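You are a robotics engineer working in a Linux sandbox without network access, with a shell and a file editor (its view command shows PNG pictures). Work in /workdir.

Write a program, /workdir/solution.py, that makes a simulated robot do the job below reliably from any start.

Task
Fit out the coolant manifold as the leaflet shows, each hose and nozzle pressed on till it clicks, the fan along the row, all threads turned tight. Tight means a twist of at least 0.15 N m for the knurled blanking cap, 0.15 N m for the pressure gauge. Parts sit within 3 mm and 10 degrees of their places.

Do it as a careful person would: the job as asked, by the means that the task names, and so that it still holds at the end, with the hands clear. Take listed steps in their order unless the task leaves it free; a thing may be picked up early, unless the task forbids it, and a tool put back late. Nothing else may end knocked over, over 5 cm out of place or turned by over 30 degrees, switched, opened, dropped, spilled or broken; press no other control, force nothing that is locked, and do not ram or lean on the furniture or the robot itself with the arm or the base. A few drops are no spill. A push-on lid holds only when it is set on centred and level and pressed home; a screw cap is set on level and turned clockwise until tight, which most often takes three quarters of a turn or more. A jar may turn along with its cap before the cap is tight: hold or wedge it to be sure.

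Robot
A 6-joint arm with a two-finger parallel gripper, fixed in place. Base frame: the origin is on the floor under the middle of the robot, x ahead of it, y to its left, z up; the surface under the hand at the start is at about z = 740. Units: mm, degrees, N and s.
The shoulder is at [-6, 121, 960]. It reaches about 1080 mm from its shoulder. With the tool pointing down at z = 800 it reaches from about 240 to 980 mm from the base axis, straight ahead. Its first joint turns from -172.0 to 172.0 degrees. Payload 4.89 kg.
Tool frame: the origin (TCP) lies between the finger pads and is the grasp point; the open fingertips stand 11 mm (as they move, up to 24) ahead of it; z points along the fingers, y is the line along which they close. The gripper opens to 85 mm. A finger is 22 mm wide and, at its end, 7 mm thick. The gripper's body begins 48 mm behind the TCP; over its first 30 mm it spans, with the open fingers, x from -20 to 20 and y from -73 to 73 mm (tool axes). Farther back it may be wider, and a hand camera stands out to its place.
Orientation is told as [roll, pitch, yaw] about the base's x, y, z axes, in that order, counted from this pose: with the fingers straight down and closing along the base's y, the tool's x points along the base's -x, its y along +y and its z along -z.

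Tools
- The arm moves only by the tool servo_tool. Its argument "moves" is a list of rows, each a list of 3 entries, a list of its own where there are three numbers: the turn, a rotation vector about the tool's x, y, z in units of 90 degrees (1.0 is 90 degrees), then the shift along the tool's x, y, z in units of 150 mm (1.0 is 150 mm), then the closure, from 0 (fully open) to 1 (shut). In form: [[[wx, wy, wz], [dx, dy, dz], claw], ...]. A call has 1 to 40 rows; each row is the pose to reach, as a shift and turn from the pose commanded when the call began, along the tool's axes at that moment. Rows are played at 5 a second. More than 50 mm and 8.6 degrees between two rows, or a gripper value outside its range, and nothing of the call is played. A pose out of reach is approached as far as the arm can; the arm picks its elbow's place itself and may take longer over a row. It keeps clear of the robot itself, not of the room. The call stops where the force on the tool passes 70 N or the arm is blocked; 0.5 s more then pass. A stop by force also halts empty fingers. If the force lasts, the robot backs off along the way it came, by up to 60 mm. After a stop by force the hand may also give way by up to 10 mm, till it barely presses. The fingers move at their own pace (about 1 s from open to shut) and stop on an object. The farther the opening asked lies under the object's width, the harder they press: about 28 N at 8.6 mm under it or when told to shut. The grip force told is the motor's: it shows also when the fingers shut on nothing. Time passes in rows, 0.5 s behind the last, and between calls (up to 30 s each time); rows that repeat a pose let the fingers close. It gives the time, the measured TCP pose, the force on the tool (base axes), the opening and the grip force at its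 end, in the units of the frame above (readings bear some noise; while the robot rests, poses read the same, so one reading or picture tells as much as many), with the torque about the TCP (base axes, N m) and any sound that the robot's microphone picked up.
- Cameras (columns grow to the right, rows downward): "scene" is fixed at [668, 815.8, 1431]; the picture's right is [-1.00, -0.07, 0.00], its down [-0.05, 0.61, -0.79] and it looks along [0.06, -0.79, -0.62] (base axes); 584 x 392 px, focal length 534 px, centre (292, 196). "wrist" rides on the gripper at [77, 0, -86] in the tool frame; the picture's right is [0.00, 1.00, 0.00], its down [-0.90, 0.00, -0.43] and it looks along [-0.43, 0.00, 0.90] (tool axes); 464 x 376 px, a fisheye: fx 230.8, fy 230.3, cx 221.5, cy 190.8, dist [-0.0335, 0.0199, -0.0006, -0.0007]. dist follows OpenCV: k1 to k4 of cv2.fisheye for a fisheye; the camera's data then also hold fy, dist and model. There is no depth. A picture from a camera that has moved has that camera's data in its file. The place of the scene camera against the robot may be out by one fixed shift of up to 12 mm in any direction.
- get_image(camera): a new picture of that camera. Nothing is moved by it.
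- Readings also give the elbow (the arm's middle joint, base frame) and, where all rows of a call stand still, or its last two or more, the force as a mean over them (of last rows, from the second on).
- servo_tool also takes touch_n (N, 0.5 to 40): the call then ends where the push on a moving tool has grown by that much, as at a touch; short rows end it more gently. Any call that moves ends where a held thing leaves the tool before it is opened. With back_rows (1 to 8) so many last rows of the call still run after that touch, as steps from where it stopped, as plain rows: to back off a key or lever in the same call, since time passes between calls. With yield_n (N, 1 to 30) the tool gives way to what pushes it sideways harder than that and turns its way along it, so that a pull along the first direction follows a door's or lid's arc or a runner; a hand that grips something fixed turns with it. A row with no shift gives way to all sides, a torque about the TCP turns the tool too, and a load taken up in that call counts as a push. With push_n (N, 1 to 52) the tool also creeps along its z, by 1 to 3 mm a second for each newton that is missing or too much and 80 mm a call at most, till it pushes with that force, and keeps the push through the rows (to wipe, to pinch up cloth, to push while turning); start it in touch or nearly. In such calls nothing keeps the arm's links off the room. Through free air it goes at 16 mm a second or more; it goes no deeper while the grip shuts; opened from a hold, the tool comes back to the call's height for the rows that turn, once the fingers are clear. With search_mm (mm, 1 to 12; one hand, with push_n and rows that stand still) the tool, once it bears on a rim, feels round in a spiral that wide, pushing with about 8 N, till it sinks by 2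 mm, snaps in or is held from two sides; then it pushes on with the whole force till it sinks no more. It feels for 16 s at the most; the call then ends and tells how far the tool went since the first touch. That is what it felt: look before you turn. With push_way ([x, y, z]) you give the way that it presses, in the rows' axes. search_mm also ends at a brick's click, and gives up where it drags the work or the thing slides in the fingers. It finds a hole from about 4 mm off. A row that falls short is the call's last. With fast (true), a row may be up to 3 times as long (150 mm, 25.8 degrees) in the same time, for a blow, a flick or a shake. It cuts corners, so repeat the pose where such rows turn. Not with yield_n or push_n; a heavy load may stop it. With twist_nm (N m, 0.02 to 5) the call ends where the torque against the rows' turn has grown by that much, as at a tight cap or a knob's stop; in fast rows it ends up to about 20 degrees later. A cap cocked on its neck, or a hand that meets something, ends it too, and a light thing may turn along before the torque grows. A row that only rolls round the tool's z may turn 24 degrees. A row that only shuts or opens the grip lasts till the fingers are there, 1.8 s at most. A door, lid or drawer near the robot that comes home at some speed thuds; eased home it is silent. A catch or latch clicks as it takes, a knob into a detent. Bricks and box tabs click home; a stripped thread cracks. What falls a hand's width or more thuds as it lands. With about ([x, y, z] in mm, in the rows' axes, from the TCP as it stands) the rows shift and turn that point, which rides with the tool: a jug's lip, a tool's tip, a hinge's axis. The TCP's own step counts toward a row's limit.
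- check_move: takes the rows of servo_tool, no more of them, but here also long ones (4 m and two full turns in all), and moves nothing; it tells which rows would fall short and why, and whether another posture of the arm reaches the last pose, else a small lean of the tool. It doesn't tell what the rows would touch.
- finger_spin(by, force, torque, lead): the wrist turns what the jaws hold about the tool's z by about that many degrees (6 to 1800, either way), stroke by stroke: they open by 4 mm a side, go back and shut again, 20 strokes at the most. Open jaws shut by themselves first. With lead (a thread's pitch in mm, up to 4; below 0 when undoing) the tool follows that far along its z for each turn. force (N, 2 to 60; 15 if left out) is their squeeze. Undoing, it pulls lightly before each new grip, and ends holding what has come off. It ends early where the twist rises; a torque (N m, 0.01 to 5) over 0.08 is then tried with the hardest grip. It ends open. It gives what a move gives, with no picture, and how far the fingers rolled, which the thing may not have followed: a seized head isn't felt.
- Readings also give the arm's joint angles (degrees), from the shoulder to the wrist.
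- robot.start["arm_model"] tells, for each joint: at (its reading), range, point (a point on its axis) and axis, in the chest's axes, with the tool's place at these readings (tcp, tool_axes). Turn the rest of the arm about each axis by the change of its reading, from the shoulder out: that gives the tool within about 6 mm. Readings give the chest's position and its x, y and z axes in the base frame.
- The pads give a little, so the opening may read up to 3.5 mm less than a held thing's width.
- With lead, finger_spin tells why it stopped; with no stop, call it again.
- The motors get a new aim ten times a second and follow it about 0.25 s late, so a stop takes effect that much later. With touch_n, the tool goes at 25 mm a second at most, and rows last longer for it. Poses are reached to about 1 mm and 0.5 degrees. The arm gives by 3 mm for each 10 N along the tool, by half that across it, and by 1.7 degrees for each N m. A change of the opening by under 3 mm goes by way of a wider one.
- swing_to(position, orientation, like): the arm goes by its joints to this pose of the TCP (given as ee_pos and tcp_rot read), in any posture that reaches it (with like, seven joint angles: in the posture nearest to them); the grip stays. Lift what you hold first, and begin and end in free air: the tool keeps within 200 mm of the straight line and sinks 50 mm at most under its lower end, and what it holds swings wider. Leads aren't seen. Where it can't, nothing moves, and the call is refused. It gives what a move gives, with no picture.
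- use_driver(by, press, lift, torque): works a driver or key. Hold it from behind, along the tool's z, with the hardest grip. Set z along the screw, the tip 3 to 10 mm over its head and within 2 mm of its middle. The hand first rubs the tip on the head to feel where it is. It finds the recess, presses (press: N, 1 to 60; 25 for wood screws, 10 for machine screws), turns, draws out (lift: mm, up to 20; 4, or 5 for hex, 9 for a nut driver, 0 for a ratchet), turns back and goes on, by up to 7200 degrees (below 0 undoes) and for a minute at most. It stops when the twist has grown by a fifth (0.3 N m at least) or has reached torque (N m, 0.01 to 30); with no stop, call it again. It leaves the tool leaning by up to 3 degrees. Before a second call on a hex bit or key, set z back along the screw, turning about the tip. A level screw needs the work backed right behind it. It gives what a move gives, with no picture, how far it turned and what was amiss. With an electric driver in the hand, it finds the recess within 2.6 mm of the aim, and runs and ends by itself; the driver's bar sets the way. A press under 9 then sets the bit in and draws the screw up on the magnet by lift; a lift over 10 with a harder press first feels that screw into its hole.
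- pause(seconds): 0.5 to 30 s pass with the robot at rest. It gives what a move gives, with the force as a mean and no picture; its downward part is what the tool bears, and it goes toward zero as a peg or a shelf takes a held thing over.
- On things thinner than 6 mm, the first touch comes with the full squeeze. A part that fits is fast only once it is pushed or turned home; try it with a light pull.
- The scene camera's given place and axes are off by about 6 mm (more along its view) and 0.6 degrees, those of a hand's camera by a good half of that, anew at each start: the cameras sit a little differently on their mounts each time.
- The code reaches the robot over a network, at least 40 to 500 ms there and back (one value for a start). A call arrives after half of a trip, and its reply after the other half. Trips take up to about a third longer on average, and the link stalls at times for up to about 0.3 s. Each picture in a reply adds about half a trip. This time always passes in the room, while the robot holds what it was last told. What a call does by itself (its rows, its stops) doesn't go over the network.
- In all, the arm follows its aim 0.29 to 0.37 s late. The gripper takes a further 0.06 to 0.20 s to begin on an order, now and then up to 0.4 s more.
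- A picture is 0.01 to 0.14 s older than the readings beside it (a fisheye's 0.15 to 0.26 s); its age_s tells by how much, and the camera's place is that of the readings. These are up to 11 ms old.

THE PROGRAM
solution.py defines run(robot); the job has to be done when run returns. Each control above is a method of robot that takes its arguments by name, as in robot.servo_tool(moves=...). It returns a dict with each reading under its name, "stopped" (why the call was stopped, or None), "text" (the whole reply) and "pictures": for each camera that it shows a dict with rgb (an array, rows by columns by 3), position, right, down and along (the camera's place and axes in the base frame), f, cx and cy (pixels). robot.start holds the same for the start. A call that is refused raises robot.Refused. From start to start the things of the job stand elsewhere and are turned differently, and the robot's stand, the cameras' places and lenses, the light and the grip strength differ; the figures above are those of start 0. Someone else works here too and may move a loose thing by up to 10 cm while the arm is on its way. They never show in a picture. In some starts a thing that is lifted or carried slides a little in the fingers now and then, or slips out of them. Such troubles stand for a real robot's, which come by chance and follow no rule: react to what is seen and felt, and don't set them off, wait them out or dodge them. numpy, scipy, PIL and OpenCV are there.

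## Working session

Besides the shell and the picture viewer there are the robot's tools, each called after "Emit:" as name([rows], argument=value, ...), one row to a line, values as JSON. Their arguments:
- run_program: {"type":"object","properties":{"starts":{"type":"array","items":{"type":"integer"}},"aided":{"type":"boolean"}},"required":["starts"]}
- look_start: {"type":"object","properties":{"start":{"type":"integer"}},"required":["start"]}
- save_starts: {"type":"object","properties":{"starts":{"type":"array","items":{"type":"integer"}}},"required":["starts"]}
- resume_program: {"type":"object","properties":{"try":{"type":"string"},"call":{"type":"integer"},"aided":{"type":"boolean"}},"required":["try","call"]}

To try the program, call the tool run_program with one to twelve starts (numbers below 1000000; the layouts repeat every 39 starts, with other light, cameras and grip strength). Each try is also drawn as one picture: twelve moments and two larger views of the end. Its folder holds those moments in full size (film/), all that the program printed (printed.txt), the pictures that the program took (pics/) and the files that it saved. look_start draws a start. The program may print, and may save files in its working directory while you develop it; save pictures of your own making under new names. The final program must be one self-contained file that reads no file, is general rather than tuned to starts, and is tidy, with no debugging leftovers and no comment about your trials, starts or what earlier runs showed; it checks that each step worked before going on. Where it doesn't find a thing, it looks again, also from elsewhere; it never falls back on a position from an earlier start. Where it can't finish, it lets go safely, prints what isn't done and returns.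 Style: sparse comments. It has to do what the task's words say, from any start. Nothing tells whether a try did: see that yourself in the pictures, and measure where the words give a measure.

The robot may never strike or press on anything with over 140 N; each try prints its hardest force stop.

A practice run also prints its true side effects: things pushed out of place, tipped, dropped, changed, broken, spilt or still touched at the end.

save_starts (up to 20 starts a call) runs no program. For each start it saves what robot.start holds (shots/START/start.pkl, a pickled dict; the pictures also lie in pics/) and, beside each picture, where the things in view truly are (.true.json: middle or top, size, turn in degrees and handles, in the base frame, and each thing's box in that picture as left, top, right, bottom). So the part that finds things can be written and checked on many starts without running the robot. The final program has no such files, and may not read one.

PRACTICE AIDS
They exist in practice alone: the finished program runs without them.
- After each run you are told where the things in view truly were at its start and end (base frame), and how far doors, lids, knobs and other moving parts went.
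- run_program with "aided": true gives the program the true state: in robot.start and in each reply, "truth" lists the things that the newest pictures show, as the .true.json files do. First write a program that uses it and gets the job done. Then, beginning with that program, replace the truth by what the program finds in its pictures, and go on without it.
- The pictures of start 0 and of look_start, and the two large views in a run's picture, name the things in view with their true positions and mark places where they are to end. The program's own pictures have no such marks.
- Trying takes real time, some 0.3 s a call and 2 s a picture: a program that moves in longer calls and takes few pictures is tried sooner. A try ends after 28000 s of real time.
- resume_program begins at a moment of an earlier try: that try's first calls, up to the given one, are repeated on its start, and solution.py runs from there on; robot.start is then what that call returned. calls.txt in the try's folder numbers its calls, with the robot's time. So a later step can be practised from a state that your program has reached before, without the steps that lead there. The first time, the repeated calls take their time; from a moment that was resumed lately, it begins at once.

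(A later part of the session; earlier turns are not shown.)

```bash
cd /workdir && ls && wc -l src/* && cat mk.sh && cat src/a_geom.py src/b_arm.py
```

```text
all_src.py
bak
body.py
coarse.py
devlib.py
fit0.py
fit1.py
grip.py
mk.sh
mock.py
mont.py
off.py
par0.pkl
par1.pkl
pics
pr.sh
runs
shots
solution.py
src
start0
sub.py
t.py
t2.py
t3.py
t4.py
t5.py
t6.py
t7.py
tints.pkl
tr.sh
viz
  304 src/a_geom.py
   84 src/b_arm.py
  276 src/c_see.py
  223 src/d_scene.py
  203 src/e_plan.py
  342 src/f_job.py
   49 src/z_dev.py
 1481 total
cd /workdir
if [ "$1" = final ]; then cat src/[a-y]_*.py | grep -v '  #D$' > solution.py; else cat src/[a-z]_*.py > solution.py; fi
python -c "import solution"
"""Fits out the coolant manifold in the leaflet's order: gauge, caps, hoses, nozzles.

Lengths are in mm, angles in degrees. A pose is a 4 x 4 matrix in the robot's base frame.
"""
from copy import copy
from functools import lru_cache
from itertools import dropwhile, product

import cv2
import numpy as np
from scipy.spatial import ConvexHull
from scipy.spatial.transform import Rotation

TABLE = 740.0
UP = np.array([0.0, 0.0, 1.0])


class Trouble(Exception):
    """A step did not work out."""


# ---------------------------------------------------------------- geometry

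def pose(at=(0, 0, 0), turn=(0, 0, 0)):
    T = np.eye(4)
    T[:3, :3] = Rotation.from_rotvec(turn, degrees=True).as_matrix()
    T[:3, 3] = at
    return T


def shifted(T, by):
    return pose(by) @ T


def apply(T, points):
    return points @ T[:3, :3].T + T[:3, 3]


def between(A, B):
    """Pose B as seen from pose A."""
    return np.linalg.solve(A, B)


def apart(A, B):
    """How far two poses are from each other, seen from above."""
    return np.linalg.norm((A - B)[:2, 3])


def turn_of(T):
    return Rotation.from_matrix(T[:3, :3]).as_rotvec(degrees=True)


def unit(v):
    return v / np.maximum(np.linalg.norm(v, axis=-1, keepdims=True), 1e-9)


def angle(a, b):
    return np.degrees(np.arccos(np.clip(unit(a) @ unit(b), -1, 1)))


def wrap(degrees):
    return (degrees + 180) % 360 - 180


def heading(v):
    return np.degrees(np.arctan2(v[1], v[0]))


def lean_between(a, b):
    """The least turn that takes direction a to direction b."""
    return unit(np.cross(a, b)) * angle(a, b)


DOWN = pose(turn=(0, 180, 0))


def tool_pose(at, yaw=0.0, pitch=0.0):
    """Fingers down, then swung by pitch away from the camera's side, then turned by yaw."""
    return pose(at, yaw * UP) @ pose(turn=(0, -pitch, 0)) @ DOWN


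def rings(profile, sides=20):
    a = np.arange(sides) * 2 * np.pi / sides
    return np.vstack([np.c_[r * np.cos(a), r * np.sin(a), np.full(sides, h)] for r, h in profile])


def slab(outline, half):
    return np.array([(x, y, z) for y, z in outline for x in (-half, half)], float)


def block(half_x, half_y, low, high):
    return slab([(y, z) for y in (-half_y, half_y) for z in (low, high)], half_x)


def ball(top):
    return [(7.5 * np.cos(a), top - 6.5 + 7.5 * np.sin(a)) for a in np.linspace(-1.05, 1.05, 7)]


def lowest(T, pieces):
    return apply(T, np.vstack(pieces))[:, 2].min()


def skin(pieces, spacing):
    """Points spread over the surfaces of convex pieces."""
    points = []
    for piece in pieces:
        for a, b, c in piece[ConvexHull(piece).simplices]:
            n = int(2 * max(np.linalg.norm([b - a, c - a, c - b], axis=1)) / spacing) + 1
            i, j = np.triu_indices(n + 1)
            points.append(a + np.outer(i / n, b - a) + np.outer((n - j) / n, c - a))
    points = np.vstack(points)
    return points[np.unique(np.round(points / spacing), axis=0, return_index=True)[1]]


def faces_of(pieces):
    """The bounding planes of each convex piece, padded to one length."""
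    planes = [np.unique(ConvexHull(p).equations.round(4), axis=0) for p in pieces]
    return np.array([np.resize(p, (max(map(len, planes)), 4)) for p in planes], np.float32)


def gap(faces, points):
    """How far the nearest point lies outside the pieces (negative: inside)."""
    if not len(points):
        return np.inf
    reach = faces[..., :3].reshape(-1, 3) @ points.T.astype(np.float32)
    return float((reach.reshape(*faces.shape[:2], -1) + faces[..., 3:]).max(1).min())


def crossed(faces, eye, points):
    """For each piece and point, whether the piece lies in the line of sight from the eye to the point."""
    start, end = (faces[..., :3] @ p.T + faces[..., 3:] + 0.7 for p in (eye[None], points))
    share = start / np.where(start == end, 1e-9, start - end)
    return np.where(end <= start, share, 0).max(1).clip(0) < np.where(end > start, share, 1).min(1).clip(None, 1)


# ---------------------------------------------------------------- the things

BLOCK_HEIGHT, PLATE_HEIGHT = 26.0, 12.0
SEAT_HEIGHT = BLOCK_HEIGHT + 8
STUDS = [(-32, 75), (-32, 0), (-32, -75)]
NIPPLES = [(30, 81), (30, 27), (30, -27), (30, -81)]
SOCKET = [(11, 0), (11.7, 2.5), (11.7, 8.5), (10.1, 14)]
SOCKET_DEPTH = 12


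class Thing:
    """A union of convex pieces; its origin is the middle of its foot."""

    def __init__(self, name, colours, pieces, spacing):
        self.name, self.colours, self.pieces, self.pose = name, colours, pieces, None
        self.skin, self.faces = skin(pieces, spacing), faces_of(pieces)
        self.height = self.skin[:, 2].max()

    def placed(self, at=None):
        return [apply(self.pose if at is None else at, p) for p in self.pieces]


class Part(Thing):
    """grip is the fingertips' height over the foot; seat is in the manifold's frame."""

    def __init__(self, name, colours, profiles, grip, seat, screwed=False, blade=None):
        super().__init__(name, colours, [rings(p) for p in profiles] + ([] if blade is None else [blade]), 3)
        self.grip, self.seat, self.screwed, self.round = grip, pose(seat), screwed, blade is None
        self.middle = np.array([0, 0, self.height / 2])
        self.width, self.shadow = np.ptp(self.skin[:, 0]), ConvexHull(self.skin).area / 4
        self.lying_tilt = min(range(70, 121, 2), key=lambda t: apply(self.rest(t), self.skin)[:, 2].mean())
        self.base, self.dial = None, None
        self.fitted = self.fast = False
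        self.turned = self.slides = self.straightened = self.false_alarms = 0

    def rest(self, tilt, spin=0):
        """Its pose when tilted on a level, with its middle over the origin."""
        T = pose(turn=(0, tilt, 0)) @ pose(-self.middle, spin * UP)
        return shifted(T, -lowest(T, self.pieces) * UP)

    def contour(self, T, eye):
        """The pieces whose outline shows best from the eye."""
        facing = self.dial is not None and angle(T[:3, 2], eye - T[:3, 3]) < 60
        return [self.dial] if facing else self.pieces


def make_parts():
    def hose(name, colour, links, grip, port):
        bulges = [[(10.4, h), (11.7, h + 4.5), (11.7, h + 9.5), (9.5, h + 18)]
                  for h in range(14, 16 * links - 2, 16)]
        profiles = [SOCKET, *bulges, ball(16 * links + 12)]
        return Part(name, colour, profiles, grip, (*NIPPLES[port], SEAT_HEIGHT))

    def nozzle(name, colour, profiles, grip, base, blade=None):
        seat = base.seat[:3, 3] + (base.height - SOCKET_DEPTH) * UP
        part = Part(name, colour, profiles, grip, seat, blade=blade)
        part.base = base
        return part

    gauge = Part("pressure gauge", "black gloss grey white brass", [[(12.2, 0), (12.2, 11.5)], [(19.8, 11.5), (19.8, 29)]],
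                 12, (*STUDS[1], SEAT_HEIGHT), screwed=True)
    gauge.dial = rings([(18.2, 29)], 24)
    caps = [Part(f"{side} blanking cap", "brass glare", [[(12.2, 0), (12.2, 14), (11.2, 15)]],
                 3, (*stud, SEAT_HEIGHT), screwed=True)
            for side, stud in (("left", STUDS[0]), ("right", STUDS[2]))]
    black = hose("three-link hose", "black gloss", 3, 15, 0)
    blue = hose("five-link hose", "blue", 5, 31, 1)
    green = hose("two-link hose", "green", 2, 4.5, 2)
    grey = hose("four-link hose", "grey", 4, 15, 3)
    blade = np.vstack([block(7.7, 7.5, 13, 13.1), block(2.6, 20.5, 39.9, 40)])
    return [gauge, *caps, blue, black, grey, green,
            nozzle("fan nozzle", "red", [SOCKET], 2, blue, blade),
            nozzle("wide nozzle", "white", [[(11, 0), (12, 3.5), (12, 7.5), (7.4, 31)]], 2, black),
            nozzle("bell nozzle", "purple", [SOCKET, [(10.4, 14), (15.9, 29), (15.9, 33)]], 16, grey),
            nozzle("fine nozzle", "yellow",
                   [SOCKET, [(10.1, 14), (7.2, 22)], [(7.2, 22), (2.8, 44)]], 2, green)]


def port_pieces(port):
    nut = rings([(12.2, BLOCK_HEIGHT), (12.2, SEAT_HEIGHT)], 6)
    tip = ball(SEAT_HEIGHT + 13) if port in NIPPLES else [(4.7, SEAT_HEIGHT), (4.7, SEAT_HEIGHT + 9.3)]
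    return [nut + (*port, 0), rings(tip) + (*port, 0)]


def make_manifold():
    return Thing("manifold", "white grey", [block(51, 109, 0, BLOCK_HEIGHT), block(11, 130, 0, 7)], 5)


def make_ports():
    pieces = [piece for port in STUDS + NIPPLES for piece in port_pieces(port)]
    return Thing("ports", "white grey black gloss brass", pieces, 4)


def make_holder():
    pegs = [rings([(6, 12), (6, 22)], 8) + (x, y, 0) for x in (-30, 30) for y in (-30, 30)]
    return Thing("hose holder", "white", [block(55, 55, 0, PLATE_HEIGHT), *pegs], 6)


def make_leaflet():
    card = np.array([(x, y, z) for x, z in ((0, 0), (125, 268), (190, 0)) for y in (-210, 210)], float)
    return Thing("leaflet", "any", [card], 12)


# ---------------------------------------------------------------- the robot's shape

PAD_HALF, PAD_LENGTH, FULL_WIDTH = 11, 37, 85


def fingertip(width):
    """How far the fingertips stand ahead of the TCP at this opening."""
    return np.sqrt(56.8 ** 2 - (37 - (FULL_WIDTH - width) / 2) ** 2) - 32


@lru_cache(None)
def hand_pieces(width):
    y, t = width / 2, fingertip(width)
    swing = np.arctan2(t + 32, 37 - (FULL_WIDTH - width) / 2) - 0.99
    ky, kz = 30.6 + 31.8 * np.cos(swing), -83.4 + 31.8 * np.sin(swing)
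    finger = [slab([(y, t), (y + 7, t), (y + 7.5, t - 38), (y, t - 38)], PAD_HALF),
              slab([(y + 6, t - 5), (y + 13, t - 14), (y + 14, t - 40), (y + 6, t - 40)], 8),
              slab([(y + 2, t - 37), (y + 14, t - 37), (y + 31, t - 47), (y + 31, t - 57), (y + 2, t - 52)], 14),
              slab([(y + 1, t - 48), (y + 13, t - 42), (20, -78), (6, -76)], 19.5),
              slab([(y + 20, t - 48), (y + 31, t - 49), (ky + 7, kz), (ky + 3, kz - 7), (30, -90), (30, -76)], 14)]
    palm = np.vstack([block(13, 22, -49, -48), block(30, 36, -80, -72)])
    body = [rings([(38, -78), (41, -200)], 10),
            block(11, 18, -114, -76) - (41, 0, 0),
            apply(pose((77, 0, -86), (0, -25.5, 0)), block(14, 14, -28, 1)),
            block(22, 6, -124, -94) + (56, 0, 0)]
    return [*finger, *(p * (1, -1, 1) for p in finger), palm, *body]


@lru_cache(None)
def hand_faces(width):
    return faces_of(hand_pieces(width))


class Posture:
    """The arm's elbow-up solution for a tool pose."""
    SHOULDER = np.array([60.0, 0.0, 960.0])
    UPPER, FORE, SIDE, WRIST, TOOL = 425, 392, 134, 100, 242

    def __init__(self, T):
        x, z = T[:3, 0], T[:3, 2]
        last = T[:3, 3] - self.TOOL * z
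        out = last - self.SHOULDER
        radius = max(np.hypot(out[0], out[1]), self.SIDE)
        self.swivel = heading(out) - np.degrees(np.arcsin(self.SIDE / radius))
        ahead, left = pose(turn=self.swivel * UP)[:3, :2].T
        link = unit(np.cross(z, left))
        middle = last - self.WRIST * link
        first = middle - self.SIDE * left
        self.roll = np.degrees(np.arctan2(np.cross(x, link) @ z, -link @ x))
        self.span = np.linalg.norm(first - self.SHOULDER)
        way = unit(first - self.SHOULDER)
        along = (self.UPPER ** 2 - self.FORE ** 2 + self.span ** 2) / (2 * self.span)
        elbow = self.SHOULDER + along * way + np.sqrt(max(self.UPPER ** 2 - along ** 2, 0)) * np.cross(way, left)
        self.limbs = [(last + 60 * z, last - 20 * z), (last, middle - 20 * link),
                      (middle, first - 20 * left), (first, elbow)]
        self.in_reach = 270 < self.span < 813 and radius > 250
        self.possible = self.in_reach and abs(self.roll) < 170 and abs(z @ left) < 0.9

    def gap(self, points):
        least = min(min(a[2], b[2]) for a, b in self.limbs) - TABLE
        for a, b in self.limbs if len(points) else []:
            share = np.clip((points - a) @ (b - a) / ((b - a) @ (b - a)), 0, 1)
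            least = min(least, np.linalg.norm(points - a - np.outer(share, b - a), axis=1).min())
        return least - 55


# ---------------------------------------------------------------- motion

def lean_and_yaw(T):
    """Splits a tool's turn into a lean and a yaw that is unwrapped as the wrist joint runs."""
    lean = lean_between(-UP, T[:3, 2])
    yaw = heading(-(pose(turn=-lean) @ T)[:3, 0])
    posture = Posture(T)
    near = posture.swivel - posture.roll
    return np.r_[lean[:2], near + wrap(yaw - near)]


def line(A, B, step=44.0, eased=True):
    """Poses from A (left out) to B, one for each row."""
    a, b = np.r_[A[:3, 3], lean_and_yaw(A)], np.r_[B[:3, 3], lean_and_yaw(B)]
    d = b - a
    length = max(np.linalg.norm(d[:3]) / step, (np.hypot(*d[3:5]) + abs(d[5])) / min(7.8, step))
    count = max(1, int(np.ceil(length * (1.25 if eased else 1) + (1 if eased and length > 0.2 else 0))))
    shares = np.arange(1, count + 1) / count
    if eased:
        shares = np.interp(shares, [0, 0.1, 0.2, 0.8, 0.9, 1], [0, 0.03, 0.125, 0.875, 0.97, 1])
    return [pose(q[:3], (*q[3:5], 0)) @ pose(turn=q[5] * UP) @ DOWN for q in a + np.outer(shares, d)]


class Arm:
    def __init__(self, robot):
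        self.robot, self.reply = robot, robot.start
        self.aim, self.closure, self.heard = self.pose, 0.0, ""

    @property
    def pose(self):
        T = pose(self.reply["ee_pos"])
        T[:3, :3] = Rotation.from_euler("xyz", self.reply["tcp_rot"], degrees=True).as_matrix()
        return T @ DOWN

    @property
    def width(self):
        return self.reply["gripper_width"]

    def call(self, tool, **arguments):
        try:
            self.reply = getattr(self.robot, tool)(**arguments)
        except self.robot.Refused as refusal:
            raise Trouble(f"{tool} was refused: {refusal}") from None
        self.heard += " ".join(t for t in self.reply["text"].splitlines() if t.startswith("heard"))
        return self.reply

    def follow(self, poses, **limits):
        """Plays the poses as rows; returns why the arm stopped early, or None."""
        while poses:
            rows = []
            for T in poses[:40]:
                step = between(self.aim, T)
                if rows and np.linalg.norm(turn_of(step)) > 160:
                    break
                rows.append([(turn_of(step) / 90).tolist(), (step[:3, 3] / 150).tolist(), self.closure])
            reply = self.call("servo_tool", moves=rows, **limits)
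            self.aim, poses = poses[len(rows) - 1], poses[len(rows):]
            stopped = reply["stopped"] or ("out of reach" if "out of reach" in reply["text"] else None)
            if stopped or "push_n" in limits:
                self.aim = self.pose
            if stopped:
                return stopped
        return None

    def creep(self, goal, step=2.0, **limits):
        """A slow straight move, which also works off the joints' friction."""
        return self.follow(line(self.aim, goal, step, eased=False) + [goal], **limits)

    def approach(self, goal, **limits):
        """Comes straight in, slowly at the end, so as to stand exactly at the goal."""
        near = shifted(goal, unit(self.aim[:3, 3] - goal[:3, 3]) * 10)
        stopped = self.follow(line(self.aim, near, 10, eased=False) + line(near, goal, 2, eased=False) + [goal], **limits)
        if not stopped and np.linalg.norm((self.pose - goal)[:3, 3]) > 1.3:
            self.aim = self.pose
            return self.creep(goal, 1, **limits)
        return stopped

    def set_width(self, width):
        closure = float(np.clip(1 - width / FULL_WIDTH, 0, 1))
        if closure != self.closure:
            self.closure = closure
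            self.follow([self.aim])
```

```bash
cd /workdir && cat src/f_job.py
```

```text
# ---------------------------------------------------------------- the job

class Job:
    def __init__(self, robot):
        self.robot, self.arm, self.scene = robot, Arm(robot), Scene()
        self.camera = Camera(robot.start["pictures"]["wrist"], self.arm.pose)
        self.planner = Planner(self.scene, self.camera)
        self.grasp = self.held = self.hold = None
        self.stations, self.rounds, self.unsure = [], [], []

    # ---- moving and looking

    def travel(self, goal):
        corners = self.planner.route(self.arm.aim, goal, round(self.arm.width), self.held, self.hold)
        rows = [T for a, b in zip(corners, corners[1:]) if not np.allclose(a, b) for T in line(a, b) + [b]]
        self.check(self.arm.follow(rows + [goal]))

    def check(self, stopped=None):
        if self.held and self.arm.width < 6:
            part, self.held = self.held, None
            part.pose = self.arm.pose @ self.hold
            raise Trouble(f"the {part.name} left the fingers")
        if stopped:
            raise Trouble(f"the arm stopped: {stopped}")

    def look(self, T=None):
        if T is not None:
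            self.travel(T)
        picture = self.robot.get_image(camera="wrist")["pictures"]["wrist"]
        return View(self.camera, picture, self.arm.pose, self.arm.width)

    def look_from(self, poses):
        """Views from all the poses, in their order; the arm begins at the nearer end."""
        self.arm.set_width(FULL_WIDTH)
        if poses and len(line(self.arm.aim, poses[-1])) < len(line(self.arm.aim, poses[0])):
            return [self.look(T) for T in poses[::-1]][::-1]
        return [self.look(T) for T in poses]

    def survey(self):
        """Finds the manifold, calibrates the camera on it, then finds everything else."""
        scene, views = self.scene, []
        for y in (0, -280, 280):
            views += self.look_from([tool_pose((680, y, 1060), 0, 15)])
            scene.find_manifold(views)
            if scene.manifold.pose is not None:
                break
        else:
            raise Trouble("the manifold was not found")
        x, y, _ = scene.manifold.pose[:3, 3]
        views += self.look_from([tool_pose((min(x - 55, 820), y + dy, 1030), yaw, pitch) for dy, yaw, pitch in
                                 ((-40, -150, 0), (-130, -50, 10), (130, 50, 10), (40, 140, 0))])
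        scene.measure_manifold(views, self.camera, fine=False)
        scene.find_furniture(views)
        views += self.look_from([tool_pose((x, y, TABLE + height), yaw, pitch) for height, yaw, pitch in
                                 ((155, -125, 0), (170, 0, 20), (155, 115, 0))])
        self.camera.doubt = 4
        for view in views:
            view.refresh()
        if scene.measure_manifold(views, self.camera, fine=True) < 0.6:
            raise Trouble("the manifold could not be measured")
        scene.find_parts(scene.parts, views)
        self.stations = [tool_pose((x - 10, y, TABLE + 215), yaw, pitch) for yaw, pitch in ((-120, 0), (0, 15), (120, 0))]
        self.rounds = self.look_from(self.stations)
        self.unsure = [part for part in scene.parts if part.pose is None]
        self.search()

    def search(self):
        """Looks for the parts in doubt round their last places, then on the manifold, then all over the table."""
        spots = [part.pose[:2, 3] for part in self.unsure if part.pose is not None] + [None]
        spots += [(620, 0), (650, -330), (920, -300), (950, 0), (920, 300), (650, 330)]
        for part in self.unsure:
            part.pose = None
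        self.grasp = None
        for spot in spots:
            parts = [part for part in self.unsure if part.pose is None]
            if not parts:
                break
            TAG[0] = 'search'  #D
            if spot is None:
                views = self.look_from(self.stations)
                for view, earlier in zip(views, self.rounds):
                    view.compare(earlier)
            else:
                views = self.look_from(self.planner.viewpoints(np.r_[spot, TABLE + 10]))
            TAG[0] = ''  #D
            if views:
                self.scene.find_parts(parts, views)
        self.unsure = []

    # ---- picking and setting down

    def confirm(self, part, view):
        """Measures the part anew in a close view."""
        match = Match(self.scene, part, [view], part.pose)
        if match.hidden > 0.6 or self.scene.on_port(part):
            return
        T, fit = match.settle(part.pose, ON_LEVEL, reaches=(6, 4, 2))
        _, agreement, seen = match.rate(T)
        print(f"   confirm {part.name} fit {fit:.2f} agree {agreement:.2f} seen {seen:.2f} hid {match.hidden:.2f} shift {(T[:3,3]-part.pose[:3,3]).round(1)} err {ERR(part, T)}")  #D
        there = fit > 0.7 or fit > 0.4 and (agreement > 0 or seen < 0.25)
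        if there and (abs(T[2, 2]) < 0.9 or match.right_way_up(T) is T):
            part.pose = T
        elif part.false_alarms < 2:
            raise Trouble(f"the {part.name} is not as it was")

    def grip(self, grasp):
        part, arm = grasp.part, self.arm
        self.grasp, self.unsure = grasp, [part]
        view, = self.look_from([grasp.hover(part.pose)])
        moved = [other for other in self.scene.missing([view]) if other.false_alarms < 2]
        if moved:
            self.unsure = moved
            raise Trouble("no longer in its place: " + ", ".join(p.name for p in moved))
        self.confirm(part, view)
        arm.set_width(grasp.opening)
        self.check(arm.approach(part.pose @ grasp.tool, touch_n=6))
        self.confirm(part, self.look())
        arm.set_width(0)
        self.held, self.hold = part, between(arm.pose, part.pose)
        self.hold[1, 3] -= apply(self.hold, part.grip * UP)[1]
        self.check()

    def extent(self):
        """The picture rows between which the held part shows, and how well its outline fits."""
        view, part = self.look(), self.held
        T, pads = view.tool @ self.hold, view.tool @ pose((fingertip(self.arm.width) - 10) * UP)
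        T, fit = Match(self.scene, part, [view], T).settle(T, IN_FINGERS, pads, (7, 4, 2.5, 2))
        rows = view.project(apply(T, np.vstack(part.contour(T, view.pose[:3, 3]))))[:, 1]
        print(f"   extent {part.name} {rows.min():.1f} {rows.max():.1f} fit {fit:.2f} err {ERR(part, self.arm.pose @ self.hold)}")  #D
        return np.array([rows.min(), rows.max()]), fit

    def carry_to(self, seat):
        """Brings the held part to just over its seat and makes sure that it has not slid on the way."""
        part = self.held
        before, was_clear = self.extent()
        self.lift()
        self.travel(self.tool_for(seat, 34))
        after, clear = self.extent()
        if was_clear > 0.75 and (clear < 0.5 or np.abs(after - before).max() > 2.8) and part.slides < 3:
            part.slides += 1
            raise Trouble(f"the {part.name} slid in the fingers")
        self.check(self.arm.approach(self.tool_for(seat, 18), touch_n=6))

    def lift(self):
        self.check(self.arm.creep(shifted(self.arm.aim, 18 * UP), 5, touch_n=8))

    def tool_for(self, at, above=0):
        """The tool's pose that puts the held part at a pose, or over it."""
        return shifted(at @ np.linalg.inv(self.hold), above * UP)

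    def release(self, at):
        arm, grasp = self.arm, self.grasp
        arm.set_width(grasp.opening)
        arm.aim, grasp.part.pose, self.held = arm.pose, at, None
        arm.follow(line(arm.aim, backed(arm.aim, grasp.standoff(at)), 20))

    def set_down(self):
        place = self.planner.place(self.grasp)
        if place is None:
            raise Trouble(f"there is no free place for the {self.held.name}")
        self.lift()
        self.travel(self.tool_for(place, 22))
        self.arm.creep(self.tool_for(place, -12), 1.5, touch_n=2.5)
        self.check()
        self.release(place)

    def restage(self, part):
        """Sets a part down where, and as, it is easier to grip; first moves neighbours that hinder that."""
        scene = self.scene
        near = sorted(scene.loose(part), key=lambda other: apart(other.pose, part.pose))
        for candidate in [part] + [other for other in near if apart(other.pose, part.pose) < 120]:
            grasp = self.planner.restaging(candidate, scene.points(candidate))
            if grasp:
                print(f"restage {candidate.name} tilt {angle(candidate.pose[:3,2],UP):.0f} slant {grasp.slant} to {angle(grasp.rest[:3,2],UP):.0f}")  #D
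                self.grip(grasp)
                self.set_down()
                return self.search()
        raise Trouble(f"the {part.name} cannot be gripped")

    # ---- fitting

    def press_on(self, part, seat):
        """Presses till it clicks, then tries it with a light pull."""
        arm = self.arm
        arm.heard = ""
        arm.creep(self.tool_for(seat, -4), 1.5, touch_n=3)
        for force in (20, 22, 26):
            self.check()
            if not part.fast and "snap" not in arm.heard:
                arm.follow([arm.aim] * 5, push_n=force, search_mm=4)
        self.check()
        clicked, part.fast = part.fast or "snap" in arm.heard, False
        if not clicked:
            raise Trouble(f"the {part.name} did not click")
        stopped = arm.creep(shifted(arm.aim, 14 * UP), 1.5, touch_n=5)
        self.check()
        if not stopped:
            raise Trouble(f"the {part.name} came off")
        part.fast = True
        self.release(seat)

    def spin(self, part, by, **settings):
        reply = self.arm.call("finger_spin", by=by, force=20, lead=1 if by > 0 else -1, **settings)
        part.turned += reply["fingers rolled"]
        self.arm.aim, self.arm.closure = self.arm.pose, 1.0
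        return reply["text"]

    def screw_on(self, part, seat):
        """Turns till the torque rises; backs the part off again if that comes too soon."""
        arm = self.arm
        arm.creep(self.tool_for(seat, -4), 1.5, touch_n=3)
        self.check()
        arm.follow([arm.aim] * 3, push_n=6)
        self.check()
        if (arm.pose - self.tool_for(seat))[2, 3] > 7.7:
            raise Trouble(f"the {part.name} did not go on its stud")
        self.held, part.pose = None, seat
        part.fast = any("rose to the torque" in self.spin(part, 720, torque=torque) for torque in (0.25, 0.25, 0.25, 0.19))
        if part.fast and part.turned < 450:
            self.spin(part, -part.turned - 360)
            self.held, part.fast, part.turned = part if arm.width < self.grasp.width + 2 else None, False, 0
            raise Trouble(f"the {part.name} jammed on its stud")
        self.release(seat)
        if not part.fast:
            raise Trouble(f"the {part.name} did not get tight")

    def judge(self, part, views):
        """Whether the part shows on its seat and stands straight; notes its pose if it leans."""
        match = Match(self.scene, part, views, part.pose)
        T, fit = match.settle(part.pose, ON_SEAT)
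        off = between(part.pose, T)
        aside = np.linalg.norm(apply(off, np.outer((0, part.height - 2 * SOCKET_DEPTH), UP))[:, :2], axis=1).max()
        print(f"   inspect {part.name} fit {fit:.2f} rate {np.round(match.rate(T)[1:], 2)} aside {aside:.1f} turn {turn_of(off).round()} seat err {ERR(part, part.pose)}")  #D
        if fit < 0.45 or not part.screwed and match.rate(T)[1] < 0:
            part.fitted, self.unsure = False, [part]
            raise Trouble(f"the {part.name} does not show on its seat")
        crooked = aside > 2.2 or np.linalg.norm(turn_of(off)[:2 if part.round else 3]) > 8
        if crooked and not part.screwed and part.straightened < 2:
            print(f"the {part.name} stands crooked")
            part.pose, part.straightened = T, part.straightened + 1
            return False
        return True

    def advance(self, part):
        """Takes the next step toward fitting the part."""
        grasp = self.planner.grasp_from_above(part)
        if grasp is None:
            return self.restage(part)
        seat = self.planner.seating(grasp)
        other = self.planner.in_the_way(grasp, seat)
        if other:
            return self.restage(other)
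        self.grip(grasp)
        if self.scene.on_port(part):
            self.arm.creep(self.tool_for(seat, (part.pose - seat)[2, 3]), 1, touch_n=20)
        else:
            part.fast, part.turned = False, 0
            self.carry_to(seat)
        (self.screw_on if part.screwed else self.press_on)(part, seat)
        TAG[0] = 'inspect'  #D
        views = self.look_from(self.stations)
        TAG[0] = ''  #D
        part.fitted = self.judge(part, views)
        self.rounds, self.unsure = views, []

    # ---- keeping at it

    def let_go(self):
        """Sets a held part down at a free place, or failing that on whatever lies below."""
        try:
            if self.held:
                self.set_down()
        except Trouble as trouble:
            print(trouble)
        if self.held:
            self.arm.creep(shifted(self.arm.aim, -200 * UP), 3, touch_n=3)
            self.release(self.arm.pose @ self.hold)

    def recover(self):
        """Frees the hand and finds the parts whose places are in doubt."""
        expected = {part: part.pose for part in self.unsure if part.pose is not None and part is not self.held}
        if self.held:
            self.let_go()
        elif self.grasp and self.arm.pose[2, 3] < self.grasp.hover(self.grasp.part.pose)[2, 3] - 5:
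            self.release(self.grasp.part.pose)
        self.search()
        for part, T in expected.items():
            unmoved = part.pose is not None and apart(part.pose, T) < 4
            part.false_alarms = part.false_alarms + 1 if unmoved else 0

    def persist(self, part, step, done):
        for _ in range(12):
            try:
                if self.unsure:
                    self.recover()
                if part.pose is None or done(part):
                    return
                step(part)
            except Trouble as trouble:
                print(trouble)
                self.unsure = self.unsure or [part]

    def work(self):
        parts = self.scene.parts
        self.survey()
        for part in parts:
            self.persist(part, self.restage, self.planner.handy)
        for _ in range(3):
            for part in parts:
                print("==", part.name)  #D
                if not part.fitted and (part.base is None or part.base.fitted):
                    self.unsure += [part] if part.pose is None else []
                    self.persist(part, self.advance, lambda p: p.fitted)
            if self.all_in_place():
                return

    def all_in_place(self):
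        """A nozzle in its place shows that its hose is too."""
        for part in self.scene.parts:
            try:
                if part.fitted and (part.screwed or part.base):
                    part.fitted = self.judge(part, self.rounds)
            except Trouble as trouble:
                print(trouble)
        return all(part.fitted for part in self.scene.parts)

    def finish(self):
        self.let_go()
        self.arm.follow(line(self.arm.aim, backed(self.arm.aim, 25), 20))
        self.travel(tool_pose((520, 0, 1060)))


def run(robot):
    job = Job(robot)
    JOB.append(job)  #D
    for stage in (job.work, job.finish):
        try:
            stage()
        except Trouble as trouble:
            print(trouble)
    left = [part.name for part in job.scene.parts if not part.fitted]
    print("Not done: " + ", ".join(left) if left else "The manifold is fitted out.")
```

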